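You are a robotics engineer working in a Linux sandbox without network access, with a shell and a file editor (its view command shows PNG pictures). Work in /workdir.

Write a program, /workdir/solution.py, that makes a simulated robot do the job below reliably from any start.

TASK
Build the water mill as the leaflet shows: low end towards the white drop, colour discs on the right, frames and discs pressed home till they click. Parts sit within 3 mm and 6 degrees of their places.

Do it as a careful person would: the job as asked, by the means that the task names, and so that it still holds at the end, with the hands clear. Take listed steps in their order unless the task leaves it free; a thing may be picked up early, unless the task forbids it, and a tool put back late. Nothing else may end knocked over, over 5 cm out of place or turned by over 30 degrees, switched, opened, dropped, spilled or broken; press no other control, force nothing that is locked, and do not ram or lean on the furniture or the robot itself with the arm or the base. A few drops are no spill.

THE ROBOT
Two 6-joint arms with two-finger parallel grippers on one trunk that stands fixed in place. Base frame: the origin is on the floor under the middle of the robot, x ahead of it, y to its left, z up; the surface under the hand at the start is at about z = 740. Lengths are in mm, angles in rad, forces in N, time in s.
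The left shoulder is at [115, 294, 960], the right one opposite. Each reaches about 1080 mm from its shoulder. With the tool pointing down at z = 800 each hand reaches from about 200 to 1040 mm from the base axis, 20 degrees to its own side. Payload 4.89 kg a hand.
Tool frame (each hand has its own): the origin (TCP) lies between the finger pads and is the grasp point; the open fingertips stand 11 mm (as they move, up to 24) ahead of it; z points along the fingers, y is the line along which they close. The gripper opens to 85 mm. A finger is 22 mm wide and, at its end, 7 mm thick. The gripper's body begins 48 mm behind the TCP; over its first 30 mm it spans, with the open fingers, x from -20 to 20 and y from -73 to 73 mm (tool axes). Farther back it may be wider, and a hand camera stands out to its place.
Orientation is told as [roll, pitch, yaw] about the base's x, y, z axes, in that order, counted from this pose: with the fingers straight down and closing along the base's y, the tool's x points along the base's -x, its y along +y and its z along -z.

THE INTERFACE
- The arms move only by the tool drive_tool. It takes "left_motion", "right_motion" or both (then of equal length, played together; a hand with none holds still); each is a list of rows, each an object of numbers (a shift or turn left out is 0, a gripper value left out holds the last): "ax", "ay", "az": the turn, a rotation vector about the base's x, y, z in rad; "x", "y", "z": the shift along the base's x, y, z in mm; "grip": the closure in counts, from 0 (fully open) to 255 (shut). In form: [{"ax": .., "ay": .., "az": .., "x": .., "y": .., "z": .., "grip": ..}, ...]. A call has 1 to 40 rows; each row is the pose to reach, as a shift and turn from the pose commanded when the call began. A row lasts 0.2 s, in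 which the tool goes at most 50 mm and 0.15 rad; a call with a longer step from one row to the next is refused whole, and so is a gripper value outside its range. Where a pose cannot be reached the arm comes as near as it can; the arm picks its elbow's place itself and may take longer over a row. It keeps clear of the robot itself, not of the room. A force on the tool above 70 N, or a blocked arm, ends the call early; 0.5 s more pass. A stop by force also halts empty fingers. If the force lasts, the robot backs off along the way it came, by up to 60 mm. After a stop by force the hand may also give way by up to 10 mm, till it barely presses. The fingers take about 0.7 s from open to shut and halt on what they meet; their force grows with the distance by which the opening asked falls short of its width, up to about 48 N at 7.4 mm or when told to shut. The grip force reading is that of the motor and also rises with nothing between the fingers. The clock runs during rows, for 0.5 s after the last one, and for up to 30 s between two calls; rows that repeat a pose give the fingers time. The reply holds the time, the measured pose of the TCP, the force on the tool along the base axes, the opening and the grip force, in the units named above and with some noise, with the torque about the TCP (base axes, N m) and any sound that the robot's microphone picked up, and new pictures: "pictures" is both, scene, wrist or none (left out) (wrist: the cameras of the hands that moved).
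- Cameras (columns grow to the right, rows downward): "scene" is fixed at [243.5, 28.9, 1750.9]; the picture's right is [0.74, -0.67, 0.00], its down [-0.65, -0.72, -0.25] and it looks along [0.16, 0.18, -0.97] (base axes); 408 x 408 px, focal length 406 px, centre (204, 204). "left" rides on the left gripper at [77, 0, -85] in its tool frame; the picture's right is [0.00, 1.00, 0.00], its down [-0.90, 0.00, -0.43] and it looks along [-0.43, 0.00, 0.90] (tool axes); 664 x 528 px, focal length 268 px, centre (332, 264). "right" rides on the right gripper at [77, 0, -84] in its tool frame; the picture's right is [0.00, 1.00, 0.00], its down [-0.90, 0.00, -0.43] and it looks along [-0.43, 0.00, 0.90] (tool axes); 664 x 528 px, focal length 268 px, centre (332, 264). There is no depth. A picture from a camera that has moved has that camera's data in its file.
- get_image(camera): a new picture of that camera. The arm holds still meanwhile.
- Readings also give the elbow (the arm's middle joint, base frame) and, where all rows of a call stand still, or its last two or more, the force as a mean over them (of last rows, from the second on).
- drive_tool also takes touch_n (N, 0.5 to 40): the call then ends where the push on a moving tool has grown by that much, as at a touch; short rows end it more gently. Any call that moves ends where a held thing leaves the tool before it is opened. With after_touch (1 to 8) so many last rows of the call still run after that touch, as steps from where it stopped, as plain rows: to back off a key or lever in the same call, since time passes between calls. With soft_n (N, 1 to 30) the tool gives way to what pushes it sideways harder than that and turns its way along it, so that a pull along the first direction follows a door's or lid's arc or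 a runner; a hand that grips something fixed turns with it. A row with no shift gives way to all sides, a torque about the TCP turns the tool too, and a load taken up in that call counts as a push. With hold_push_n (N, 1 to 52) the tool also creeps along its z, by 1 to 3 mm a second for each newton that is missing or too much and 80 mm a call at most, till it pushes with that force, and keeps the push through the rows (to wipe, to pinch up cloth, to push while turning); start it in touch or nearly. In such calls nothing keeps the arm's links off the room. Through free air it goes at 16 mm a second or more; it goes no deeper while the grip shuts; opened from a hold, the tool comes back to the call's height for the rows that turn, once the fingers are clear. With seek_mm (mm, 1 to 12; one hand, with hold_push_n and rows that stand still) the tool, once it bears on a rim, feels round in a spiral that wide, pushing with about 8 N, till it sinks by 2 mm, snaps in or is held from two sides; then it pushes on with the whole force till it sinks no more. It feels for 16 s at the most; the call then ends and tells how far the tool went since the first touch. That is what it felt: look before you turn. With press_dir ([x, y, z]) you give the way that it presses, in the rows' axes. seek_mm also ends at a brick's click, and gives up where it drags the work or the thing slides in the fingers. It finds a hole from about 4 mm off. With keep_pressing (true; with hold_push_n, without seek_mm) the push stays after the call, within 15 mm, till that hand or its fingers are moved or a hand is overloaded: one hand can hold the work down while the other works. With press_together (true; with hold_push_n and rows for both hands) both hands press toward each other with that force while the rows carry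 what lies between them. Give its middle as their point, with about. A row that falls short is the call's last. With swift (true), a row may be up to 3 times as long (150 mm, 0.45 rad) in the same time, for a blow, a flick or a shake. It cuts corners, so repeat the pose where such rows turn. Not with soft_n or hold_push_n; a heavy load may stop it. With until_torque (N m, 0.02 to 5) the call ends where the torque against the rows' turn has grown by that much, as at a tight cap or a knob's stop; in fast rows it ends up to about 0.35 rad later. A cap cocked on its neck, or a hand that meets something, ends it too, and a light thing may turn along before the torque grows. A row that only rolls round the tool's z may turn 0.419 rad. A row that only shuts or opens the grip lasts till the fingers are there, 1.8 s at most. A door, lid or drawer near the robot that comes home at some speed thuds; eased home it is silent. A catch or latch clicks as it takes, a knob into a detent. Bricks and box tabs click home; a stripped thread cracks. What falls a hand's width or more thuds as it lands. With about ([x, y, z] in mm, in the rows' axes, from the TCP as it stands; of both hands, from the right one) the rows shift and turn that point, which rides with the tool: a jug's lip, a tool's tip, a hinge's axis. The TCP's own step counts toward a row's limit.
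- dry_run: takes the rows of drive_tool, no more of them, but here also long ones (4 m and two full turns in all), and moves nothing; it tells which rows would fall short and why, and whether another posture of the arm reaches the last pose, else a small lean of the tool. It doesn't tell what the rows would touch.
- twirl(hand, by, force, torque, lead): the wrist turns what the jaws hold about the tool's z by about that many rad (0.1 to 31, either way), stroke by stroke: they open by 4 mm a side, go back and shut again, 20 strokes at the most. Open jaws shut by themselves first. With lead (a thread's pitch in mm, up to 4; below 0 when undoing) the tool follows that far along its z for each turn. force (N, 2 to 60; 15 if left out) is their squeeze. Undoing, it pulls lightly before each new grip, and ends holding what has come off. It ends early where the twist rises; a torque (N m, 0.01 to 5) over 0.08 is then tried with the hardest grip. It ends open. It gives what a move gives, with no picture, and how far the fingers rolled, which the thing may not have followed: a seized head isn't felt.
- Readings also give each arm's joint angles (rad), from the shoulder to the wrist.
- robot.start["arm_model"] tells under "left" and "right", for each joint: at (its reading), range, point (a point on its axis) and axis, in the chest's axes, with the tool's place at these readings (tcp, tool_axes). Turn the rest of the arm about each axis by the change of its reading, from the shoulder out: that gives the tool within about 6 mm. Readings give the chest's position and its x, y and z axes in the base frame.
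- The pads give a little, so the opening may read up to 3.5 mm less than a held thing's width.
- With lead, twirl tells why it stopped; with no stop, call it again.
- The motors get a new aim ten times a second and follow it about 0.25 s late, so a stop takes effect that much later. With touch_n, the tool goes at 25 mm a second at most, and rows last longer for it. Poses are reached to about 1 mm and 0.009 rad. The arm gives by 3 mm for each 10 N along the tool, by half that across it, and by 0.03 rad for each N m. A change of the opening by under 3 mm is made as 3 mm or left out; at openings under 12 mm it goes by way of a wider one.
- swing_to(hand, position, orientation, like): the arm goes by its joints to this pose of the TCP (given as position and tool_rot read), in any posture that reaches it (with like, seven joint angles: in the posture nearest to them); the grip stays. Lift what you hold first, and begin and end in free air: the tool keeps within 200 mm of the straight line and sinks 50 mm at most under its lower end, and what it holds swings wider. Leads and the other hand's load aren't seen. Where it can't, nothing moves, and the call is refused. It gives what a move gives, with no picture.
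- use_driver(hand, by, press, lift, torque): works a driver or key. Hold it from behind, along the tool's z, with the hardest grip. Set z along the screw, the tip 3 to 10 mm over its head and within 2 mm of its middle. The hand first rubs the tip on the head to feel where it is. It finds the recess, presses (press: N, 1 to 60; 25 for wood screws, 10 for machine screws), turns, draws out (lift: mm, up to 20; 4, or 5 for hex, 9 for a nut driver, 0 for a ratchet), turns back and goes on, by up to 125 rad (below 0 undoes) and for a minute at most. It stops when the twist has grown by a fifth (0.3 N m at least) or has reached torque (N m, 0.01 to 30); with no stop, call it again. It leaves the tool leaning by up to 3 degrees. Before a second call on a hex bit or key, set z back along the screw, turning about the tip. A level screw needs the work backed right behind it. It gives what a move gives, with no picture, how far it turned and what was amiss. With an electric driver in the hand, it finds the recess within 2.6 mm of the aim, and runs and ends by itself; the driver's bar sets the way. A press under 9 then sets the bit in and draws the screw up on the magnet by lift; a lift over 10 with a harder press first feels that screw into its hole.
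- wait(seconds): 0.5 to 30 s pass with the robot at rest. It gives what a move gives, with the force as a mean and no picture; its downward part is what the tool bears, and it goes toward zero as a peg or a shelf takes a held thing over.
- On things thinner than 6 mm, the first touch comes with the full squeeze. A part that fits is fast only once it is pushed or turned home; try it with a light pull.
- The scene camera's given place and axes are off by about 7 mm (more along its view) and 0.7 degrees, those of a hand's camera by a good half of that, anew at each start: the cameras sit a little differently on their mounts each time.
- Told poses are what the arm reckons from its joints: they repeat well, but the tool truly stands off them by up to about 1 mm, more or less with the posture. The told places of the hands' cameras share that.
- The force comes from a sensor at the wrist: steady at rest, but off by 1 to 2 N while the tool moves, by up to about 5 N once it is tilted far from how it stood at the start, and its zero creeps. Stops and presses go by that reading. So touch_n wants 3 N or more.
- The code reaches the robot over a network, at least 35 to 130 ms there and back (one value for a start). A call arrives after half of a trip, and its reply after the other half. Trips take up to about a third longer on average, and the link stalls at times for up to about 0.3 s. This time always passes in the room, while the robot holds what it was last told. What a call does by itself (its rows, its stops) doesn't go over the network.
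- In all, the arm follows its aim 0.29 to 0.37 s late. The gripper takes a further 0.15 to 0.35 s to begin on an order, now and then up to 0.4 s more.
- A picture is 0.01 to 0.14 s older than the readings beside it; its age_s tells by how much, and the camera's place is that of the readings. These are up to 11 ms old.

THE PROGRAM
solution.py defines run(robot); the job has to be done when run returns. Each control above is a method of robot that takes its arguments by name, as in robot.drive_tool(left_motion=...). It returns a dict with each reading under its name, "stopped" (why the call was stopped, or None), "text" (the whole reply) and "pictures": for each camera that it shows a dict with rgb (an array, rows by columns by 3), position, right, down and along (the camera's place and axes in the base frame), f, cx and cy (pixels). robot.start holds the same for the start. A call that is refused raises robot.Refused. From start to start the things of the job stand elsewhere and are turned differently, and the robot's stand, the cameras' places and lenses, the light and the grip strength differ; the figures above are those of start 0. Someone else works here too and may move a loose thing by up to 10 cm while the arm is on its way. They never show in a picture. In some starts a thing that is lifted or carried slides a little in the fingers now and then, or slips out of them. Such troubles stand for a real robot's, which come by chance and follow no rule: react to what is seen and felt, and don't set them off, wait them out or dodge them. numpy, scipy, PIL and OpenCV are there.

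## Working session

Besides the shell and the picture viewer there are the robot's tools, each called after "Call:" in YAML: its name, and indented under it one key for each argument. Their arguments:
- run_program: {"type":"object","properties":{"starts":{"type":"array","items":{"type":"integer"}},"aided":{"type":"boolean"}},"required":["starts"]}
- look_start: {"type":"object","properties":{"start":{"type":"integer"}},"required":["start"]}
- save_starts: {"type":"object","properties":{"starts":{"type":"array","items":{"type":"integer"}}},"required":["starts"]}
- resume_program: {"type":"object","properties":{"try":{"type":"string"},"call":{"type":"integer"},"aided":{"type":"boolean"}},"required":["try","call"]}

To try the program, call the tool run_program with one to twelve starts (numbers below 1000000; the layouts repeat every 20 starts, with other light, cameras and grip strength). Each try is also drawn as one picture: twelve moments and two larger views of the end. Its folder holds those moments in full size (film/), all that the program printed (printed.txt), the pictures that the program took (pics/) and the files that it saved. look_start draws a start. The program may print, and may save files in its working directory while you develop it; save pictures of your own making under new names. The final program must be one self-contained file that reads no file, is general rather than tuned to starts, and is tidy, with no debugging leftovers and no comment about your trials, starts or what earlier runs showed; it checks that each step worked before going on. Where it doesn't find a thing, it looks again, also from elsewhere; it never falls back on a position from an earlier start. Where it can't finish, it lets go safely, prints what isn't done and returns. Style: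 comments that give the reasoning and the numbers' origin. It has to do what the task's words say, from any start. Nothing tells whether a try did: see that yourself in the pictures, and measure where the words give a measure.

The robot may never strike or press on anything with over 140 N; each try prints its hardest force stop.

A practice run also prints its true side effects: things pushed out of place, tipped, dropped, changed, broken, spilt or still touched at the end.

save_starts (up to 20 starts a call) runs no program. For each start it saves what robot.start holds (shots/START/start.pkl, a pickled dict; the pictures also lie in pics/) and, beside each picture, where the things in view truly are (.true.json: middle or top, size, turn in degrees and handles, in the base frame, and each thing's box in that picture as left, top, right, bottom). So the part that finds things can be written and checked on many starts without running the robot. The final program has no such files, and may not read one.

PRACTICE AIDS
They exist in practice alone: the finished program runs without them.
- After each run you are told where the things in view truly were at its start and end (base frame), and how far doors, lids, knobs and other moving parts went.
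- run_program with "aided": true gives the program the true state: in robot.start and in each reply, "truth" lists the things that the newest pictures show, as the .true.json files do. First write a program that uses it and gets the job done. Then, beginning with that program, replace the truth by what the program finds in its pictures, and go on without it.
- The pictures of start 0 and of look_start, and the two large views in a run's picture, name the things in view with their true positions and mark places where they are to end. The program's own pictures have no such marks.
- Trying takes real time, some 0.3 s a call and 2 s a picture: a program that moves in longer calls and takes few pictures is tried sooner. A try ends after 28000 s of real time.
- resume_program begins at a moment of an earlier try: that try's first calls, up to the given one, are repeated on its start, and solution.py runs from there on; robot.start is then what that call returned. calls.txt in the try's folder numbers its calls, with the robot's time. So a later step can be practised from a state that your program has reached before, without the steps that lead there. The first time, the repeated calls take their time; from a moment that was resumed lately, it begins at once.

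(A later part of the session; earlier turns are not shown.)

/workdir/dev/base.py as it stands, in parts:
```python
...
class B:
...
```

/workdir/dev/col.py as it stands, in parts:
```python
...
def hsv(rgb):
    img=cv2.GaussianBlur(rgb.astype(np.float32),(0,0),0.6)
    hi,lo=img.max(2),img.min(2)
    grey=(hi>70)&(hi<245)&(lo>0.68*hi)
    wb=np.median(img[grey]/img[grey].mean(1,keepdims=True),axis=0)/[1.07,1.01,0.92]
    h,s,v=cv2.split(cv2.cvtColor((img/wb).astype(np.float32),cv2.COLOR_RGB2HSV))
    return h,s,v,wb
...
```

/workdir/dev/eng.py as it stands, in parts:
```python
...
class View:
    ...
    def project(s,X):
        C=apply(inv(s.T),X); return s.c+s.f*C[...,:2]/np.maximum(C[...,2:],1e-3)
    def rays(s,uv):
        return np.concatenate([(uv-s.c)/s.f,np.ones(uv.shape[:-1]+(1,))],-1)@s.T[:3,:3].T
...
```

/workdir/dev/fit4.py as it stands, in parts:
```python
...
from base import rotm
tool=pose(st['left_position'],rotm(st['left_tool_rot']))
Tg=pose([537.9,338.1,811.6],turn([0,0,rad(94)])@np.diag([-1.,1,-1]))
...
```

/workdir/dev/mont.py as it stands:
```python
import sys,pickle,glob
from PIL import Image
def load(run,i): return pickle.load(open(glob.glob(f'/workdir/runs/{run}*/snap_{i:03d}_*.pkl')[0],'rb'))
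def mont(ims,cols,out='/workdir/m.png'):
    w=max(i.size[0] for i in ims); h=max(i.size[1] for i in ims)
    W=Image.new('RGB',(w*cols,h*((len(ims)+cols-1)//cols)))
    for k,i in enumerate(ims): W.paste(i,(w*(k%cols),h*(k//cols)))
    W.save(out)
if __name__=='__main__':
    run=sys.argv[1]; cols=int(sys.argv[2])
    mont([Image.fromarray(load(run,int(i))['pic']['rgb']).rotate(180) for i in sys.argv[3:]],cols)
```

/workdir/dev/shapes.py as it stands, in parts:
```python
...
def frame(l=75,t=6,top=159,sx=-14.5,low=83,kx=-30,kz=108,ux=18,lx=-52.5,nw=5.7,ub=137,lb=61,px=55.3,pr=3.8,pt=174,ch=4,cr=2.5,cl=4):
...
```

View /workdir/m1.png

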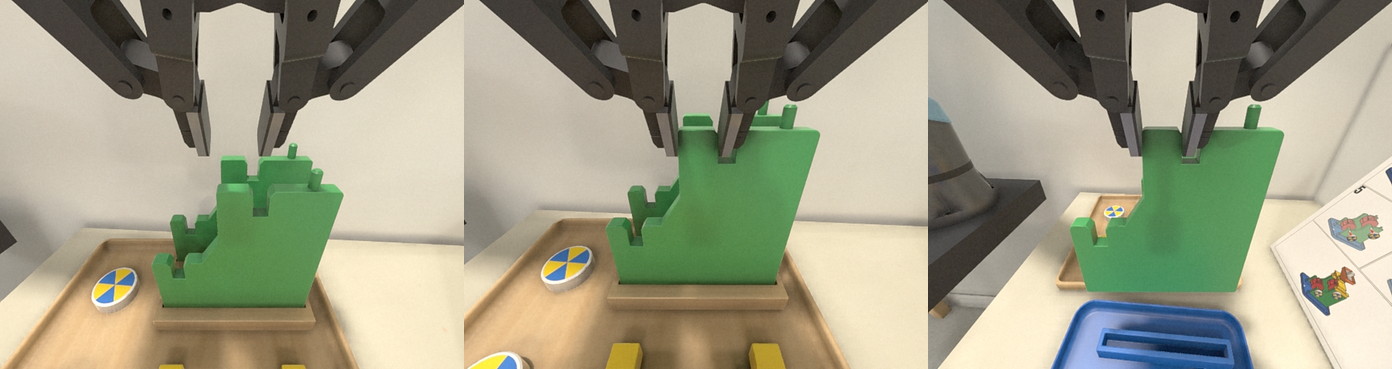

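```bash
mkdir -p /workdir/src && cd /workdir/src && cat > 10_geometry.py <<'E'
"""Builds the toy water mill in the order of its leaflet.

Every part is found by fitting a model of its edges to the pictures of a hand
camera. A held part and the place where it goes are fitted in the same picture,
so that the errors of the camera's mount and of the arm cancel. Lengths are in
mm, angles in rad unless a name or a call says degrees, and poses are 4 x 4
matrices in the base frame.
"""
import itertools

import cv2
import numpy as np
from numpy.linalg import inv, norm
from scipy.spatial import ConvexHull
from scipy.spatial.transform import Rotation

UP = np.array([0.0, 0.0, 1.0])
TABLE = 740.0           # height of the table, from the robot's description
TRAY_FLOOR = TABLE + 5  # the trays' floors are 5 mm thick


class Trouble(Exception):
    """A step did not work; the message says what was seen or felt."""


# ------------------------------------------------------------------ geometry

def unit(v):
    v = np.asarray(v, float)
    return v / np.maximum(norm(v, axis=-1, keepdims=True), 1e-12)


def pose(place=(0, 0, 0), axes=None):
    T = np.eye(4)
    T[:3, 3] = place
    if axes is not None:
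        T[:3, :3] = axes
    return T


def turn(vector):
    return Rotation.from_rotvec(vector).as_matrix()


def turn_of(axes):
    return Rotation.from_matrix(axes).as_rotvec()


def shift(x=0.0, y=0.0, z=0.0):
    return pose((x, y, z))


def spun(axis, degrees):
    """The pose that turns about the axis "x", "y" or "z"."""
    return pose(axes=Rotation.from_euler(axis, degrees, degrees=True).as_matrix())


def step(x):
    """The pose made of a shift x[:3] and a rotation vector x[3:]."""
    return pose(x[:3], turn(x[3:]))


def apply(T, points):
    return np.asarray(points, float) @ T[:3, :3].T + T[:3, 3]


def gap(A, B):
    """Distance and angle between two poses."""
    return norm(A[:3, 3] - B[:3, 3]), norm(turn_of(A[:3, :3] @ B[:3, :3].T))


def heading(T):
    """Direction of a pose's x axis on the table, in degrees."""
    return np.degrees(np.arctan2(T[1, 0], T[0, 0]))


def levelled(T):
    """The upright pose with the same place and heading."""
    return shift(*T[:3, 3]) @ spun("z", heading(T))


def box(x0, x1, y0, y1, z0, z1):
    return np.array(list(itertools.product((x0, x1), (y0, y1), (z0, z1))), float)


def prism(outline, axis, low, high):
    outline = np.asarray(outline, float)
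    return np.vstack([np.insert(outline, axis, end, axis=1) for end in (low, high)])


def circle(radius, sides, centre=(0, 0)):
    """A polygon whose sides stray equally to both sides of the circle."""
    t = np.arange(sides) * 2 * np.pi / sides
    return np.c_[np.cos(t), np.sin(t)] * radius * (1 + (np.pi / sides) ** 2 / 4) + centre


def rounded(half_x, half_y, radius):
    """A rectangle with round corners."""
    corners = [(1, 1), (-1, 1), (-1, -1), (1, -1)]
    return np.array([(sx * (half_x - radius) + radius * np.cos(t),
                      sy * (half_y - radius) + radius * np.sin(t))
                     for k, (sx, sy) in enumerate(corners)
                     for t in (k + np.linspace(0, 1, 5)) * np.pi / 2])


def faces(corners):
    """Planes (outward normal, offset) of the convex hull of some points."""
    return np.unique(ConvexHull(corners).equations.round(5), axis=0)


E
cat > 20_shapes.py <<'E'
# -------------------------------------------------------------------- shapes

class Shape:
    """A solid made of convex pieces, with points sampled along its edges.

    A piece is (corners, colour, radius of its edges); one without a colour
    hides what is behind it but is not looked for. `blocks` are a few convex
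    hulls that cover the solid, for keeping the arms clear of it.
    """

    def __init__(self, name, pieces, colour=None, blocks=None, spacing=2.5):
        self.name, self.colour = name, colour
        self.planes = [faces(corners) for corners, _, _ in pieces]
        self.corners = np.vstack([corners for corners, _, _ in pieces])
        self.centres = np.array([corners.mean(0) for corners, _, _ in pieces])
        self.radii = np.array([norm(c - c.mean(0), axis=1).max() for c, _, _ in pieces])
        self.blocks = [faces(corners) for corners in blocks or [self.corners]]
        if colour:
            self._sample_edges(pieces, spacing)
            self._sample_inside([c for c, tint, _ in pieces if tint == colour])

    def _sample_edges(self, pieces, spacing):
        rows, colours = [], []
        for k, (corners, colour, radius) in enumerate(pieces):
            if not colour:
                continue
            hull = ConvexHull(corners)
            for i, j in itertools.product(range(len(hull.simplices)), range(3)):
                other = hull.neighbors[i, j]
                n1, n2 = hull.equations[i, :3], hull.equations[other, :3]
                if other < i or n1 @ n2 > 0.9999:
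                    continue
                a, b = corners[np.delete(hull.simplices[i], j)]
                count = max(1, int(norm(b - a) / spacing))
                for t in (np.arange(count) + 0.5) / count:
                    rows.append(np.r_[a + t * (b - a), unit(b - a), n1, n2,
                                      radius * (n1 @ n2 < 0.85), k])
                    colours.append(colour)
        rows = np.array(rows)
        points, n1, n2, radius = rows[:, :3], rows[:, 6:9], rows[:, 9:12], rows[:, 12:13]
        cosine = (n1 * n2).sum(1, keepdims=True)
        # An edge where two pieces join is no edge of the solid.
        real = np.ones(len(rows), bool)
        for a, b in ((n1, n2), (n2, n1)):
            probe = points + 0.15 * a - 0.1 * unit(b - cosine * a)
            for k, planes in enumerate(self.planes):
                inside = (probe @ planes[:, :3].T + planes[:, 3] < 0).all(1)
                real &= ~inside | (rows[:, 13] == k)
        # A rounded edge is kept as the axis of its rounding.
        self.points = (points - radius * (n1 + n2) / (1 + cosine))[real]
        self.tangents, self.n1, self.n2 = rows[real, 3:6], n1[real], n2[real]
        self.rounding, self.colours = radius[real], np.array(colours)[real]

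    def _sample_inside(self, pieces):
        """Points in the solid's main colour, most of them close to its edges."""
        rng = np.random.default_rng(0)
        near_edges = (self.points - 0.7 * unit(self.n1 + self.n2))[self.colours == self.colour]
        corners = np.vstack(pieces)
        between = corners[rng.integers(len(corners), size=(2000, 2))]
        share = rng.random((2000, 1))
        between = between[:, 0] * share + between[:, 1] * (1 - share)
        solid = np.any([(between @ p[:, :3].T + p[:, 3] < 0).all(1) for p in self.planes], axis=0)
        self.inside = np.vstack([rng.permutation(near_edges)[:70], between[solid][:30]])

    def depth(self, eye, rays, shrink=0.0):
        """For each ray the t at which eye + t * ray first meets the solid."""
        first = np.full(len(rays), np.inf)
        towards = self.centres - eye
        miss = (towards ** 2).sum(1) - (unit(rays) @ towards.T) ** 2
        near = miss < self.radii ** 2
        for k in np.flatnonzero(near.any(0)):
            planes, i = self.planes[k], np.flatnonzero(near[:, k])
            slope = rays[i] @ planes[:, :3].T
            with np.errstate(divide="ignore", invalid="ignore"):
                t = -(planes[:, :3] @ eye + planes[:, 3] + shrink) / slope
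            enter = np.where(slope < 0, t, 0).max(1)
            leave = np.where(slope >= 0, t, np.inf).min(1)
            first[i] = np.where(enter < leave, np.minimum(first[i], enter), first[i])
        return first


def ring(outer, inner, low, high, colour, radius=0.0):
    """The pieces of a wall between two outlines."""
    return [(prism([outer[i - 1], outer[i], inner[i], inner[i - 1]], 2, low, high), colour, radius)
            for i in range(len(outer))]


def well(centre, outer, inner, low, high, colour):
    """The four walls round a rectangular hole, given by half sizes."""
    (a, b), (c, d) = outer, inner
    walls = [box(-a, a, -b, -d, low, high), box(-a, a, d, b, low, high),
             box(-a, -c, -d, d, low, high), box(c, a, -d, d, low, high)]
    return [(wall + [*centre, 0], colour, 0.3) for wall in walls]


# The sizes below were measured on the parts, by fitting these models to close
# pictures from several sides. The mill's axes are the basin's: x runs from the
# white drop to the high end, so "right", seen from the drop, is -y.
SLOT_X, SLOT_Y = 12.0, 52.0         # middles of the two slots
SLOT_TOP, SLOT_FLOOR = 26.0, 4.0
DROP_X = -88.0                      # middle of the white drop
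FRAME_TOP = 160.0
NOTCHES = [(-52.0, 62.6, 85.0), (18.0, 138.0, FRAME_TOP)]   # x, floor, top; lower one first
PIN_X, PIN_TOP = 55.0, 174.0
WHEEL_RADIUS, WHEEL_HALF = 38.0, 22.4
AXLE_RADIUS, LONG_END, SHORT_END = 5.0, -78.0, 60.0
DISC_RADIUS, DISC_THICK = 24.0, 16.0
HOLE_X, COLLAR_X, COLLAR_TOP = 35.0, -25.0, 55.3            # in the bridge
HOPPER_TOP, HOPPER_NECK = 71.5, 19.7
TAB_TOP = 36.0


def basin_shape():
    pieces = [(box(-100, 100, -85, 85, 0, SLOT_FLOOR), None, 0)]
    for y in (-SLOT_Y, SLOT_Y):
        pieces += well((SLOT_X, y), (80.8, 11.6), (75.5, 6.4), SLOT_FLOOR, SLOT_TOP, "blue")
    drop = np.vstack([circle(9.2, 16, (-90, 0)), [(-70.3, 0)]])
    pieces.append((prism(drop, 2, SLOT_FLOOR + 0.1, SLOT_FLOOR + 0.4), "white", 0))
    outer, inner = rounded(115, 100, 25), rounded(113, 98, 23)
    pieces += ring(outer, inner, 20, 22, "blue", 0.5) + ring(outer, inner, 8, 20, None)
    return Shape("basin", pieces, "blue")


def frame_shape():
    """Origin in the middle of the foot, low end at -x; cut into upright strips."""
    (low_x, low_floor, low), (high_x, high_floor, top) = NOTCHES
    half, bevel = 5.7, 3.6
    a, b, c, d = low_x - half, low_x + half, high_x - half, high_x + half
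    strips = [[(-75, low - 4), (-71, low), (a - bevel, low), (a, low - bevel)],
              [(a, low_floor), (b, low_floor)],
              [(b, low - bevel), (b + bevel, low), (-30, low)],
              [(-30, low), (-14, 110)],
              [(-14, top - 2.5), (-11.5, top), (c - bevel, top), (c, top - bevel)],
              [(c, high_floor), (d, high_floor)],
              [(d, top - bevel), (d + bevel, top), (72.5, top), (75, top - 2.5)]]
    pieces = [(prism([(s[0][0], 0), *s, (s[-1][0], 0)], 1, -6, 6), "green", 0.8) for s in strips]
    pieces.append((prism(circle(3.8, 16, (PIN_X, 0)), 2, top - 1, PIN_TOP), "green", 1.5))
    blocks = [box(-75, -30, -6, 6, 0, low), pieces[3][0], box(-14, 75, -6, 6, 0, top), pieces[-1][0]]
    return Shape("frame", pieces, "green", blocks)


def wheel_shape():
    """Origin in the middle, the axle along y with its long end at -y."""
    plate, inner = circle(WHEEL_RADIUS, 48), WHEEL_HALF - 3.2
    hub, axle = prism(circle(8, 24), 1, -45, 45), prism(circle(AXLE_RADIUS, 24), 1, LONG_END, SHORT_END)
    pieces = [(prism(plate, 1, -WHEEL_HALF, -inner), "red", 0.5),
              (prism(plate, 1, inner, WHEEL_HALF), "red", 0.5),
              (prism(circle(WHEEL_RADIUS - 4, 16), 1, 0.5 - inner, inner - 0.5), None, 0),
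              (hub, "red", 0.5), (axle, "white", 0.8)]
    blocks = [prism(circle(WHEEL_RADIUS, 12), 1, -WHEEL_HALF, WHEEL_HALF),
              box(-8, 8, LONG_END, SHORT_END, -8, 8)]
    return Shape("wheel", pieces, "red", blocks, spacing=2.0)


def disc_shape():
    """Origin in the middle of the back, the coloured face towards +z."""
    pieces = [(prism(circle(DISC_RADIUS, 48), 2, 0, DISC_THICK), "white", 0.8),
              (prism(circle(22, 48), 2, DISC_THICK + 0.2, DISC_THICK + 0.3), "pie", 0)]
    return Shape("disc", pieces, "pie", [prism(circle(DISC_RADIUS, 12), 2, 0, DISC_THICK)])


def bridge_shape():
    """Origin between the soles of the rails, the deck towards -x."""
    pieces = [(box(-47, 7, -62, 62, 35.5, 41.5), "yellow", 0.3)]
    for y in (-SLOT_Y, SLOT_Y):
        pieces.append((box(-37, 47, y - 10, y + 10, 0, 18), "yellow", 0.4))
        pieces.append((prism([(-37, 18), (28, 18), (7, 35.5), (-37, 35.5)], 1, y - 5, y + 5), None, 0))
    pieces += well((COLLAR_X, 0), (17, 17), (10.7, 10.7), 41.5, COLLAR_TOP, "yellow")
    blocks = [box(-47, 47, -62, 62, 0, 41.5), box(COLLAR_X - 17, COLLAR_X + 17, -17, 17, 0, COLLAR_TOP)]
    return Shape("bridge", pieces, "yellow", blocks, spacing=2.0)


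def hopper_shape():
    """Origin at the end of the spout, the long side along y."""
    rim = rounded(27.5, 50, 4)
    funnel = np.vstack([np.insert(rim, 2, 54.3, axis=1), np.insert(rounded(13, 13, 1), 2, HOPPER_NECK, axis=1)])
    pieces = [(prism(rim, 2, 54.3, HOPPER_TOP), "orange", 0.5), (funnel, "orange", 0),
              (box(-10, 10, -10, 10, 0, HOPPER_NECK), None, 0)]
    return Shape("hopper", pieces, "orange", spacing=2.0)


def strainer_shape():
    """Origin under the middle of the plate, the long side along y."""
    pieces = [(prism(rounded(24.5, 46.5, 4), 2, 0, 3), "white", 0.3),
              (box(-13, 13, -6, 6, 3, TAB_TOP), "white", 2.5)]
    return Shape("strainer", pieces, "white", [corners for corners, _, _ in pieces], spacing=2.0)


def tray_shape():
    outer, inner = rounded(155, 132, 30), rounded(151, 128, 26)
    pieces = ring(outer, inner, 22, 25, "wood", 1.0) + [(prism(rounded(145, 122, 25), 2, 0, 5), None, 0)]
    walls = [corners for corners, _, _ in well((0, 0), (155, 132), (146, 123), 0, 25, None)]
    return Shape("tray", pieces, "wood", walls, spacing=6.0)


BASIN, FRAME, WHEEL, DISC = basin_shape(), frame_shape(), wheel_shape(), disc_shape()
BRIDGE, HOPPER, STRAINER, TRAY = bridge_shape(), hopper_shape(), strainer_shape(), tray_shape()


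class Thing:
    """A shape at a pose T."""

    def __init__(self, shape, T):
        self.shape, self.T = shape, T

    @property
    def place(self):
        return self.T[:3, 3]


E
cd /workdir; cat > dev/cstat.py <<'E'
import sys; sys.path.insert(0,'/workdir/dev')
from col import *
import json
from eng import View
# colour of the strainer against the table, in hand pictures
for st in range(0,20,2):
    d=pickle.load(open(f'shots/{st}/start.pkl','rb')); pic=d['pictures']['right']
    h,s,v,wb=hsv(pic['rgb']); V=View(pic)
    th={t['name']:t for t in json.load(open(f'shots/{st}/pics/000_right.true.json'))['things']}
    if 'hopper strainer' not in th: continue
    c=np.array(th['hopper strainer']['centre']); w=np.array(th['wheel tray']['centre'])
    def stat(P):
        uv=V.project(P).round().astype(int); ok=(uv>=0).all(1)&(uv[:,0]<664)&(uv[:,1]<528); uv=uv[ok]
        return [np.round(np.percentile(a[uv[:,1],uv[:,0]],[25,50,75]),2).tolist() for a in (s,v)] if len(uv) else None
    g=np.random.rand(400,3)-.5
    print(st,wb.round(2),'str',stat(np.r_[c[:2],748]+g*[35,70,0]),'table',stat(np.r_[w[0]-175,w[1],740]+g*[16,200,0]),'wood',stat(np.r_[w[0]-20,w[1]+95,745]+g*[50,30,0]))
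E
python3 dev/cstat.py
```

```text
0 [1.07 0.99 0.92] str [[0.04, 0.05, 0.07], [145.79, 172.41, 186.31]] table [[0.15, 0.16, 0.16], [155.58, 156.51, 157.91]] wood [[0.37, 0.38, 0.39], [167.64, 173.33, 175.22]]
2 [1.01 1.   0.99] str [[0.1, 0.11, 0.12], [156.63, 168.51, 198.84]] table [[0.19, 0.19, 0.2], [185.81, 192.59, 198.26]] wood [[0.42, 0.43, 0.43], [180.67, 185.15, 187.23]]
4 [0.97 1.01 1.02] str [[0.06, 0.07, 0.09], [85.62, 111.99, 131.94]] table [[0.15, 0.16, 0.16], [150.11, 154.48, 158.1]] wood [[0.39, 0.4, 0.41], [139.57, 141.91, 143.93]]
6 [1.02 0.99 0.99] str [[0.15, 0.15, 0.17], [161.55, 175.64, 185.85]] table [[0.23, 0.24, 0.25], [157.76, 180.79, 191.55]] wood [[0.47, 0.48, 0.49], [178.3, 181.57, 184.72]]
8 [1.04 1.   0.96] str [[0.06, 0.07, 0.11], [120.39, 143.43, 156.06]] table None wood [[0.4, 0.4, 0.41], [145.16, 148.35, 150.26]]
10 [1.05 1.   0.95] str [[0.11, 0.12, 0.14], [108.71, 132.75, 160.0]] table [[0.19, 0.2, 0.21], [162.17, 199.74, 205.23]] wood [[0.41, 0.42, 0.43], [182.37, 186.32, 189.26]]
12 [1.05 1.01 0.92] str [[0.04, 0.05, 0.09], [151.78, 185.42, 194.38]] table None wood [[0.39, 0.4, 0.4], [174.85, 179.0, 180.93]]
14 [0.96 1.01 1.03] str [[0.14, 0.15, 0.17], [146.62, 180.14, 203.66]] table [[0.22, 0.24, 0.32], [104.31, 181.13, 199.64]] wood [[0.46, 0.47, 0.48], [189.76, 193.67, 196.38]]
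16 [1.05 1.01 0.93] str [[0.04, 0.06, 0.08], [83.29, 108.4, 128.96]] table [[0.16, 0.16, 0.17], [114.1, 119.28, 125.29]] wood [[0.38, 0.39, 0.4], [122.84, 125.3, 126.94]]
18 [1.02 1.01 0.97] str None table None wood [[0.38, 0.39, 0.4], [151.1, 154.97, 157.36]]
```

```bash
cd /workdir/src && cat > 30_vision.py <<'E'
# -------------------------------------------------------------------- vision

def colour_cast(pictures):
    """A camera's cast, from the near-grey pixels (walls and table, a warm grey)."""
    pixels = np.vstack([p["rgb"].reshape(-1, 3) for p in pictures]).astype(np.float32)
    high, low = pixels.max(1), pixels.min(1)
    grey = pixels[(high > 70) & (high < 245) & (low > 0.68 * high)]
    if len(grey) < 500:
        return np.ones(3)
    return np.median(grey / grey.mean(1, keepdims=True), axis=0) / [1.07, 1.01, 0.92]


class View:
    """A picture, the pose T of its camera and a mask for each colour."""

    def __init__(self, picture, cast, mount=np.eye(4)):
        axes = np.array([picture["right"], picture["down"], picture["along"]]).T
        self.told = pose(picture["position"], Rotation.from_matrix(axes).as_matrix())
        self.mount, self.T = mount, self.told @ mount
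        self.focal = picture["f"]
        self.centre = np.array([picture["cx"], picture["cy"]]) - 0.5
        self.image = picture["rgb"].astype(np.float32)
        self.size = np.array(self.image.shape[1::-1])
        self.hiders = []
        smooth = (cv2.GaussianBlur(self.image, (0, 0), 0.6) / cast).astype(np.float32)
        hue, sat, val = cv2.split(cv2.cvtColor(smooth, cv2.COLOR_RGB2HSV))
        hue = (hue + 30) % 360 - 30
        # The limits lie in the gaps between the parts' hues and saturations.
        masks = {"red": (hue < 13) & (sat > 0.42),
                 "orange": (hue > 9) & (hue < 29) & (sat > 0.5 + 0.03 * np.maximum(hue - 22, 0)),
                 "yellow": (hue > 37) & (hue < 62) & (sat > 0.42),
                 "green": (hue > 68) & (hue < 170) & (sat > 0.25),
                 "blue": (hue > 205) & (hue < 255) & (sat > 0.22),
                 "dark": (val < 85) & (sat < 0.33),
                 "white": (val >= 70) & (sat < 0.29)}
        masks["wood"] = (hue > 21) & (hue <= 37) & (sat > 0.31) & (val > 50) & ~masks["orange"]
        masks["pie"] = masks["blue"] | masks["yellow"]
        self.masks = {name: mask.astype(np.float32) for name, mask in masks.items()}

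    def project(self, points):
        seen = apply(inv(self.T), points)
        return self.centre + self.focal * seen[..., :2] / np.maximum(seen[..., 2:], 1e-3)

    def rays(self, pixels):
        flat = (pixels - self.centre) / self.focal
        return np.insert(flat, 2, 1.0, axis=-1) @ self.T[:3, :3].T

    def shows(self, pixels, margin=0):
        return ((pixels > margin) & (pixels < self.size - 1 - margin)).all(-1)

    def scale_at(self, point):
        """Pixels for each mm at a point."""
        return self.focal / max(apply(inv(self.T), point)[2], 50.0)

    def evidence(self, shape, point):
        """An image that is 1 where a shape near the point may show, else -1.

        The grippers and the other parts may hide it, so they count for little.
        """
        masks, scale = self.masks, self.scale_at(point)

        def around(mask, mm):
            size = 2 * int(mm * scale) + 1
            return cv2.dilate(mask, cv2.getStructuringElement(cv2.MORPH_ELLIPSE, (size, size)))

        own = masks[shape.colour]
        if shape is DISC:
            # Only the discs have blue and yellow side by side.
            own = around(own, 1.5) * around(masks["blue"], 14) * around(masks["yellow"], 14)
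        elif shape is STRAINER:
            # The strainer is nearly as pale as the table, but has small dark holes.
            grey = self.image.mean(2)
            closed = -around(-around(grey, 5), 5)
            spots = ((grey < 0.8 * closed) & (closed > 70)).astype(np.uint8)
            _, labels, stats, _ = cv2.connectedComponentsWithStats(spots)
            small = (stats[:, 2:4].max(1) < 9 * scale + 2) & (stats[:, 4] > 3 * scale ** 2)
            holes = small[labels].astype(np.float32)
            own = np.maximum(own, around(holes, 1.5)) * around(holes, 16)
        hiding = np.max([masks[c] for c in ("dark", "red", "orange", "yellow", "green")], axis=0)
        return np.where(own > 0, 1.0, hiding * 0.8 - 1).astype(np.float32)


def visible_edges(view, thing, others):
    """The edge points of a thing that a view shows.

    Returns the points and a second point along the edge (both in the thing's
    axes), the pixels' outward normals, the colours and which are silhouettes.
    """
    shape, T = thing.shape, thing.T
    eye = apply(inv(T), view.T[:3, 3])
    sight = unit(eye - shape.points)
    a, b = (shape.n1 * sight).sum(1), (shape.n2 * sight).sum(1)
    silhouette = a * b < 0
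    crease = (a > 0.12) & (b > 0.12) & ((shape.n1 * shape.n2).sum(1) < 0.82)
    i = np.flatnonzero((silhouette | crease) & (np.abs((shape.tangents * sight).sum(1)) < 0.97))
    outward, bisector = unit(np.cross(shape.tangents[i], sight[i])), unit(shape.n1[i] + shape.n2[i])
    outward *= np.sign((outward * bisector).sum(1, keepdims=True))
    points = shape.points[i] + shape.rounding[i] * np.where(silhouette[i, None], outward, bisector)
    pixels = view.project(apply(T, points))
    along = unit(view.project(apply(T, points + 0.1 * shape.tangents[i])) - pixels)
    normals = np.c_[-along[:, 1], along[:, 0]]
    normals *= np.sign((normals * (view.project(apply(T, points + 0.1 * outward)) - pixels)).sum(1, keepdims=True))
    depth = apply(inv(view.T) @ T, points)[:, 2]
    seen = view.shows(pixels, 4) & (depth > 20)
    seen &= shape.depth(eye, points - eye, 0.08) > 1 - 1 / norm(points - eye, axis=1)
    for other in [*others, *view.hiders]:
        other_eye = apply(inv(other.T), view.T[:3, 3])
        for side in (-2.5, 2.5):
            rays = view.rays(pixels[seen] + side * normals[seen]) @ other.T[:3, :3]
            seen[seen] = other.shape.depth(other_eye, rays) > depth[seen] - 1
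    return points[seen], normals[seen], shape.colours[i][seen], silhouette[i][seen]


def find_edges(view, pixels, normals, colours, silhouette, reach):
    """How far along each normal the picture has its edge, and how surely (0 to 1).

    An edge counts only with the thing's colour on its inner side, and one to
    another colour counts more than one of mere shading.
    """
    offsets = np.arange(-reach - 3, reach + 3.1, 0.5)
    line = pixels[:, None] + offsets[None, :, None] * normals[:, None]

    def sample(image, where, how=cv2.INTER_LINEAR):
        return cv2.remap(image, where.astype(np.float32), None, how, borderMode=cv2.BORDER_REPLICATE)

    sideways = np.c_[-normals[:, 1], normals[:, 0]][:, None]
    profile = sum(sample(view.image, line + k * sideways, cv2.INTER_CUBIC) for k in (-1, 0, 1)) / 3
    own = np.zeros(line.shape[:2])
    for colour in set(colours):
        own[colours == colour] = sample(view.masks[colour], line[colours == colour])
    dark = sample(view.masks["dark"], line)
    # Each step is taken over 1.5 px, its two sides are read 2.25 px from its middle.
    steps = norm(profile[:, 6:-3] - profile[:, 3:-6], axis=2) / (profile.mean((1, 2))[:, None] + 25)
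    where = offsets[:-9] + 2.25
    inner, outer = np.maximum(own[:, :-9], own[:, 2:-7]), own[:, 9:]
    trust = inner * (1 - np.maximum(dark[:, :-9], dark[:, 9:]))
    merit = np.minimum(steps, 0.5 + 0.2 * steps) * trust * np.exp(-(where / reach) ** 2)
    merit *= 1 + np.where(silhouette[:, None], 1 - outer, 0.8 * (outer - 1))
    rows, last = np.arange(len(pixels)), len(where) - 2
    k = np.clip(merit.argmax(1), 1, last)
    for _ in range(3):
        k = np.clip(k + (steps[rows, k + 1] > steps[rows, k]) - 1 * (steps[rows, k - 1] > steps[rows, k]), 1, last)
    before, peak, after = (steps[rows, k + d] for d in (-1, 0, 1))
    between = np.clip(0.5 * (before - after) / np.minimum(before - 2 * peak + after, -1e-6), -1, 1)
    sure = np.clip((peak - 0.07) / 0.25, 0, 1) * trust[rows, k] * (peak >= np.maximum(before, after))
    return where[k] + 0.5 * between, sure


class Body:
    """Things that move as one, by how much they may (sigma, in the anchor's axes).

    After a fit, `support` is the share of their silhouette that the pictures
    bear out, and `count` the number of points that do.
    """

    def __init__(self, things, anchor, sigma):
        self.things, self.anchor, self.sigma = things, anchor.copy(), np.array(sigma, float)
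        self.held_at = [inv(anchor) @ thing.T for thing in things]
        self.x, self.support, self.count = np.zeros(6), 0.0, 0

    def move(self, x):
        self.x = x
        for thing, T in zip(self.things, self.held_at):
            thing.T = self.anchor @ step(x) @ T


RESTING = (15, 15, 0.5, 0.003, 0.003, 0.2)   # free to slide on what it stands on
VIEW_SLACK = np.array([0.4, 0.4, 0.4, 0.001, 0.001, 0.001])     # the arm's error, pose to pose
MOUNT_SLACK = np.array([5, 5, 5, 0.008, 0.008, 0.008])          # the camera on its mount


def resting(things):
    return Body(things, levelled(things[0].T), RESTING)


def fit(views, bodies, others=(), reaches=(6, 4, 3, 2, 2), calibrate=False):
    """Moves the bodies until their edges lie on those of the pictures.

    Gauss-Newton, with the search for edges narrowing to the given reaches in
    pixels. With `calibrate` the camera's mount is fitted too, and returned.
    """
    things = [thing for body in bodies for thing in body.things]
    scene = things + [other for other in others if other not in things]
    slack = [body.sigma for body in bodies] + [VIEW_SLACK] * len(views)
    sigma = np.concatenate(slack + [MOUNT_SLACK if calibrate else np.full(6, 1e-6)])
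    x = np.concatenate([body.x for body in bodies] + [np.zeros(6 * len(views) + 6)])
    edges = {}
    for round_, reach in enumerate(reaches):
        normal, gradient = np.diag(sigma ** -2.0), -x / sigma ** 2
        tally = np.zeros((len(bodies), 2))
        for (v, view), (b, body) in itertools.product(enumerate(views), enumerate(bodies)):
            for thing in body.things:
                if round_ % 2 == 0:
                    edges[v, thing] = visible_edges(view, thing, [t for t in scene if t is not thing])
                points, normals, colours, silhouette = edges[v, thing]
                if len(points) < 5:
                    continue
                world = apply(thing.T, points)
                miss, sure = find_edges(view, view.project(world), normals, colours, silhouette, reach)
                tally[b] += ((sure > 0.2) & (np.abs(miss) < 1.2))[silhouette].sum(), silhouette.sum()
                seen = apply(inv(view.T), world)
                slope = view.focal / seen[:, 2:] * np.c_[normals, -(normals * seen[:, :2]).sum(1) / seen[:, 2]]
                by_camera = -np.c_[slope, np.cross(seen, slope)]
                slope = slope @ view.T[:3, :3].T @ body.anchor[:3, :3]
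                lever = apply(inv(body.anchor), world) - body.x[:3]
                jacobian = np.zeros((len(points), len(x)))
                jacobian[:, 6 * b:6 * b + 6] = np.c_[slope, np.cross(lever, slope)]
                jacobian[:, 6 * (len(bodies) + v):][:, :6] = jacobian[:, -6:] = by_camera
                weight = sure / (1 + (miss / (0.3 * reach)) ** 2)
                normal += jacobian.T @ (jacobian * weight[:, None])
                gradient += jacobian.T @ (weight * miss)
        x = x + np.linalg.solve(normal, gradient)
        parts = x.reshape(-1, 6)
        for body, part, (good, total) in zip(bodies, parts, tally):
            body.move(part)
            body.support, body.count = good / max(total, 1), int(good)
        for view, part in zip(views, parts[len(bodies):]):
            view.T = view.told @ view.mount @ step(parts[-1]) @ step(part)
    return views[0].mount @ step(parts[-1])


def best_poses(view, shape, poses, count, apart):
    """Those of many poses in which most of the shape falls on its colour."""
    points = shape.inside @ poses[:, :3, :3].transpose(0, 2, 1) + poses[:, None, :3, 3]
    image = view.evidence(shape, poses[:, :3, 3].mean(0))
    image = cv2.GaussianBlur(image, (0, 0), max(0.1 * apart * view.scale_at(points[0, 0]), 0.7))
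    pixels = view.project(points)
    column, row = np.clip(pixels + 0.5, 0, view.size - 1).astype(int).transpose(2, 0, 1)
    scores = np.where(view.shows(pixels), image[row, column], -0.2).mean(1)
    chosen = []
    while len(chosen) < count and scores.max() > 0:
        k = scores.argmax()
        chosen.append(poses[k])
        scores[norm(points - points[k], axis=2).mean(1) < apart] = -1
    return chosen


def poses_around(T, radius, headings, spacing):
    """A grid of poses, shifted along the table and turned about the vertical."""
    line = np.arange(-int(radius / spacing), radius / spacing + 0.01) * spacing
    offsets = np.array([(x, y, 0) for x in line for y in line if np.hypot(x, y) <= radius + 0.1])
    poses = np.repeat([pose(T[:3, 3], spun("z", h)[:3, :3] @ T[:3, :3]) for h in headings], len(offsets), axis=0)
    poses[:, :3, 3] += np.tile(offsets, (len(headings), 1))
    return poses


def search(view, shape, poses, others=(), count=4, apart=14.0, sigma=RESTING):
    """The things of a shape that a view shows at or near some poses, best first."""
    found = []
    for T in best_poses(view, shape, poses, count, apart):
        thing = Thing(shape, T)
        body = Body([thing], shift(*thing.place) @ spun("z", heading(T)), sigma)
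        fit([view], [body], others, (10, 8, 6, 4, 3, 2))
        view.T = view.told @ view.mount
        if body.count >= 15:
            found.append((body.support, thing))
    return sorted(found, key=lambda pair: -pair[0])


E
cd /workdir; cat > dev/lib.py <<'E'
import sys,glob,pickle,json,time
sys.path.insert(0,'/workdir/dev')
exec(''.join(open(f).read() for f in sorted(glob.glob('/workdir/src/[0-9]*.py'))))
from PIL import Image
from mont import load,mont
def overlay(view,things,sc=2,crop=None,others=()):
    im=cv2.resize((255*(view.image/255.)**0.8).astype('uint8'),None,fx=sc,fy=sc,interpolation=cv2.INTER_CUBIC)
    allp=[]
    for t in things:
        P,n,c,s=visible_edges(view,t,[o for o in [*things,*others] if o is not t]); uv=view.project(apply(t.T,P)); allp.append(uv)
        for p,sl in zip(uv,s):
            q=np.round((p+0.5)*sc-0.5).astype(int); k=1+(sc>1.5); im[q[1]:q[1]+k,q[0]:q[0]+k]=(255,0,255) if sl else (0,255,255)
    if crop and allp:
        a=np.vstack(allp); lo=np.maximum(a.min(0)-crop,0)*sc; hi=(a.max(0)+crop)*sc
        im=im[int(lo[1]):int(hi[1]),int(lo[0]):int(hi[0])]
    return Image.fromarray(im[::-1,::-1].copy())
NAMES={'mill basin':(BASIN,90,740),'side frame':(FRAME,90,749),'paddle wheel':(WHEEL,-93+3,787),'colour disc':(DISC,0,745),'yellow bridge':(BRIDGE,90,745),'orange hopper':(HOPPER,90,748),'hopper strainer':(STRAINER,90,745),'frame tray':(TRAY,90,740),'wheel tray':(TRAY,90,740)}
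def true_things(lst):
    out=[]
    for t in lst:
        if t['name'] in NAMES:
            sh,dy,z=NAMES[t['name']]; out.append(Thing(sh,shift(*t['centre'][:2],z)@spun('z',t['yaw']+dy)))
    return out
def show(T): return f"{T[:3,3].round(1)} {Rotation.from_matrix(T[:3,:3]).as_euler('xyz',True).round(2)}"
E
cat > dev/t1.py <<'E'
from lib import *
ims=[]
for st in map(int,sys.argv[1:]):
    d=pickle.load(open(f'shots/{st}/start.pkl','rb'))
    for c in('left','right'):
        pic=d['pictures'][c]; v=View(pic,colour_cast([pic]))
        th=true_things(json.load(open(f'shots/{st}/pics/000_{c}.true.json'))['things']); res=[]
        for t in th:
            if not v.shows(v.project(t.place),20): continue
            if t.shape is BASIN: continue
            t0=time.time(); hs={DISC:[0],HOPPER:range(0,180,12),STRAINER:range(0,180,12),TRAY:range(-9,10,3)}.get(t.shape,range(0,360,12))
            f=search(v,t.shape,poses_around(t.T@shift(7,4),40 if t.shape in(FRAME,WHEEL,DISC) else 110,hs,6),sigma=(15,15,4,.01,.01,.2))
            print(st,c,t.shape.name,round(time.time()-t0,1),[(round(s,2),(g.place-t.place)[:2].round().tolist(),round((heading(g.T)-heading(t.T)+180)%360-180)) for s,g in f[:3]])
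            if f: res.append(f[0][1])
        ims.append(overlay(v,res,1))
mont(ims[:4],2)
E
PYTHONPATH=dev python3 dev/t1.py 0 6 13
```

```text
Traceback (most recent call last):
  File "/workdir/dev/t1.py", line 1, in <module>
    from lib import *
  File "/workdir/dev/lib.py", line 3, in <module>
    exec(''.join(open(f).read() for f in sorted(glob.glob('/workdir/src/[0-9]*.py'))))
    ~~~~^^^^^^^^^^^^^^^^^^^^^^^^^^^^^^^^^^^^^^^^^^^^^^^^^^^^^^^^^^^^^^^^^^^^^^^^^^^^^^
  File "<string>", line 11, in <module>
ModuleNotFoundError: No module named 'cv2'
```

View /workdir/m.png

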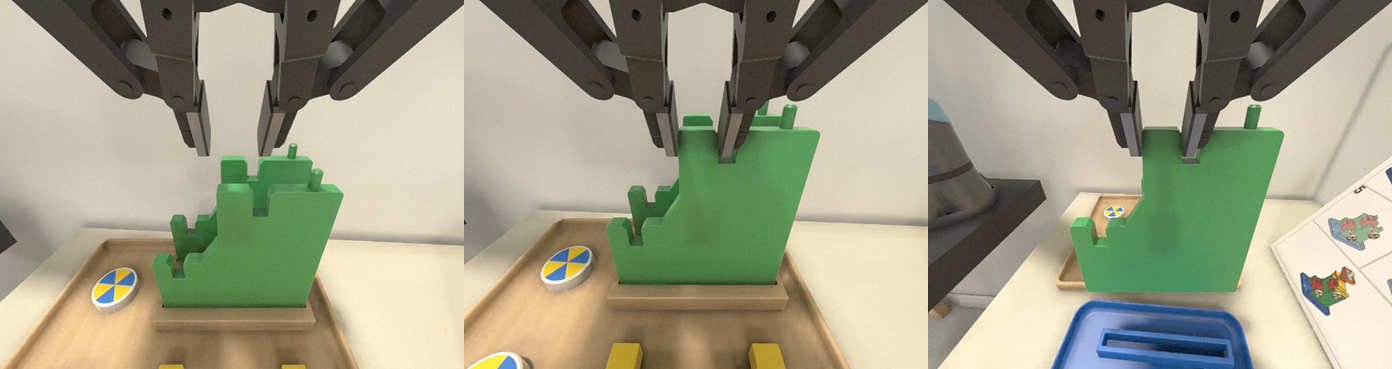

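```bash
cd /workdir; python3 dev/t1.py 0 6 13
```

```text
0 left bridge 1.6 [(np.float64(0.86), [1.0, 1.0], 0), (np.float64(0.65), [5.0, -1.0], 1), (np.float64(0.41), [3.0, 0.0], -2)]
0 left frame 0.2 [(np.float64(0.64), [-1.0, 3.0], 0), (np.float64(0.27), [0.0, 7.0], -159), (np.float64(0.18), [31.0, 12.0], -166)]
0 left disc 0.1 [(np.float64(0.98), [-0.0, 2.0], 1)]
0 left frame 0.2 [(np.float64(0.93), [17.0, 2.0], -1), (np.float64(0.8), [10.0, 1.0], 179), (np.float64(0.71), [36.0, 4.0], 179)]
0 left disc 0.1 [(np.float64(0.94), [-1.0, -1.0], 0)]
0 left tray 0.3 [(np.float64(0.66), [0.0, 2.0], 0), (np.float64(0.48), [-0.0, 5.0], -2), (np.float64(0.36), [-0.0, 16.0], 0)]
0 right wheel 0.2 [(np.float64(0.88), [0.0, 9.0], -3), (np.float64(0.76), [0.0, 9.0], 177), (np.float64(0.34), [1.0, 5.0], 115)]
0 right wheel 0.2 [(np.float64(0.68), [-1.0, 7.0], 176), (np.float64(0.29), [-0.0, 4.0], -124), (np.float64(0.27), [-1.0, 3.0], 121)]
0 right bridge 1.3 [(np.float64(0.95), [-3.0, 4.0], -1), (np.float64(0.49), [-2.0, 1.0], -5), (np.float64(0.38), [1.0, 17.0], -12)]
0 right hopper 0.6 [(np.float64(1.0), [-4.0, 1.0], 1), (np.float64(0.98), [-4.0, 1.0], 1), (np.float64(0.82), [-4.0, 1.0], -180)]
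0 right strainer 0.6 [(np.float64(1.0), [-2.0, 1.0], 1), (np.float64(1.0), [-2.0, 1.0], -179), (np.float64(0.55), [-3.0, 31.0], 1)]
0 right tray 0.3 [(np.float64(0.83), [-3.0, 0.0], 1), (np.float64(0.63), [-29.0, 1.0], 1), (np.float64(0.62), [-62.0, 1.0], 1)]
6 left wheel 0.1 []
6 left wheel 0.2 [(np.float64(0.2), [6.0, -36.0], 39), (np.float64(0.18), [-13.0, -34.0], -174), (np.float64(0.17), [-12.0, -32.0], -172)]
6 left bridge 1.3 [(np.float64(0.91), [-2.0, -1.0], 0), (np.float64(0.59), [12.0, -1.0], 0), (np.float64(0.5), [-9.0, -0.0], 0)]
6 left hopper 0.5 [(np.float64(0.57), [-13.0, 6.0], 22), (np.float64(0.51), [-9.0, 6.0], -1), (np.float64(0.43), [-4.0, -7.0], 1)]
6 left frame 0.2 [(np.float64(0.15), [21.0, -0.0], -174), (np.float64(0.15), [-8.0, -18.0], -140), (np.float64(0.13), [-22.0, 3.0], -161)]
6 left disc 0.1 [(np.float64(0.47), [-4.0, -1.0], -4), (np.float64(0.14), [-12.0, 22.0], 0)]
6 left frame 0.2 [(np.float64(0.17), [-34.0, -10.0], -171), (np.float64(0.13), [-13.0, 37.0], -141), (np.float64(0.1), [23.0, 46.0], -141)]
6 left disc 0.0 [(np.float64(0.59), [-4.0, 0.0], 5)]
6 left tray 0.2 [(np.float64(0.24), [-13.0, -4.0], -3), (np.float64(0.22), [-13.0, 8.0], -3), (np.float64(0.14), [-9.0, -40.0], 1)]
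6 left tray 0.3 [(np.float64(0.44), [-50.0, 4.0], 0), (np.float64(0.44), [-4.0, 1.0], 0), (np.float64(0.33), [-49.0, 15.0], -1)]
6 right wheel 0.2 [(np.float64(0.37), [-6.0, -7.0], -88), (np.float64(0.36), [-24.0, 16.0], 83), (np.float64(0.31), [-22.0, 3.0], -115)]
6 right wheel 0.2 [(np.float64(0.33), [40.0, 10.0], -66), (np.float64(0.29), [5.0, 8.0], -65), (np.float64(0.29), [12.0, 6.0], -119)]
6 right bridge 1.4 [(np.float64(0.84), [6.0, 1.0], 0), (np.float64(0.81), [6.0, 1.0], 0), (np.float64(0.5), [-6.0, -19.0], 3)]
6 right hopper 0.6 [(np.float64(0.97), [-1.0, -2.0], 0), (np.float64(0.77), [4.0, 0.0], 179), (np.float64(0.75), [4.0, 1.0], -1)]
6 right strainer 0.5 [(np.float64(0.97), [0.0, -1.0], -1), (np.float64(0.4), [-20.0, 1.0], 92), (np.float64(0.27), [-20.0, 1.0], 35)]
6 right tray 0.3 [(np.float64(0.58), [1.0, -0.0], 0), (np.float64(0.58), [-6.0, 3.0], -1), (np.float64(0.47), [-8.0, 2.0], -1)]
13 left wheel 0.2 [(np.float64(0.86), [9.0, 3.0], -3), (np.float64(0.79), [12.0, -0.0], 178), (np.float64(0.3), [-3.0, 18.0], -135)]
13 left wheel 0.2 [(np.float64(0.74), [12.0, -3.0], 179), (np.float64(0.27), [18.0, -10.0], -51), (np.float64(0.26), [6.0, 8.0], -145)]
13 left bridge 1.3 [(np.float64(0.97), [7.0, -2.0], 0), (np.float64(0.97), [7.0, -2.0], 0), (np.float64(0.97), [7.0, -2.0], 0)]
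13 left hopper 0.5 [(np.float64(0.79), [2.0, 7.0], 0), (np.float64(0.79), [5.0, -22.0], -1), (np.float64(0.79), [2.0, 7.0], 0)]
13 left frame 0.2 [(np.float64(0.31), [16.0, -27.0], -156), (np.float64(0.16), [23.0, -38.0], -154), (np.float64(0.15), [16.0, -22.0], -118)]
13 left disc 0.0 []
13 left frame 0.2 [(np.float64(0.36), [44.0, 4.0], -175), (np.float64(0.35), [34.0, 1.0], -174), (np.float64(0.35), [29.0, 15.0], -158)]
13 left disc 0.0 []
13 left tray 0.3 [(np.float64(0.45), [11.0, -6.0], 0), (np.float64(0.37), [10.0, -6.0], 0), (np.float64(0.34), [-56.0, 0.0], -1)]
13 left tray 0.3 [(np.float64(0.55), [11.0, -1.0], 0), (np.float64(0.54), [11.0, -1.0], 0), (np.float64(0.52), [13.0, 2.0], 0)]
13 right wheel 0.2 [(np.float64(0.83), [4.0, 9.0], -3), (np.float64(0.66), [5.0, 10.0], 177), (np.float64(0.38), [7.0, 12.0], -63)]
13 right wheel 0.2 [(np.float64(0.83), [2.0, 9.0], -4), (np.float64(0.67), [2.0, 10.0], 176), (np.float64(0.36), [2.0, 11.0], -120)]
13 right hopper 0.6 [(np.float64(0.93), [0.0, -0.0], -1), (np.float64(0.92), [0.0, -0.0], 179), (np.float64(0.69), [1.0, 1.0], -1)]
13 right strainer 0.5 [(np.float64(1.0), [-1.0, -0.0], 180), (np.float64(0.99), [-1.0, -0.0], 0), (np.float64(0.54), [1.0, -29.0], 0)]
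13 right tray 0.3 [(np.float64(0.79), [0.0, 1.0], 0), (np.float64(0.64), [1.0, 1.0], -1), (np.float64(0.33), [-94.0, -0.0], 0)]
```

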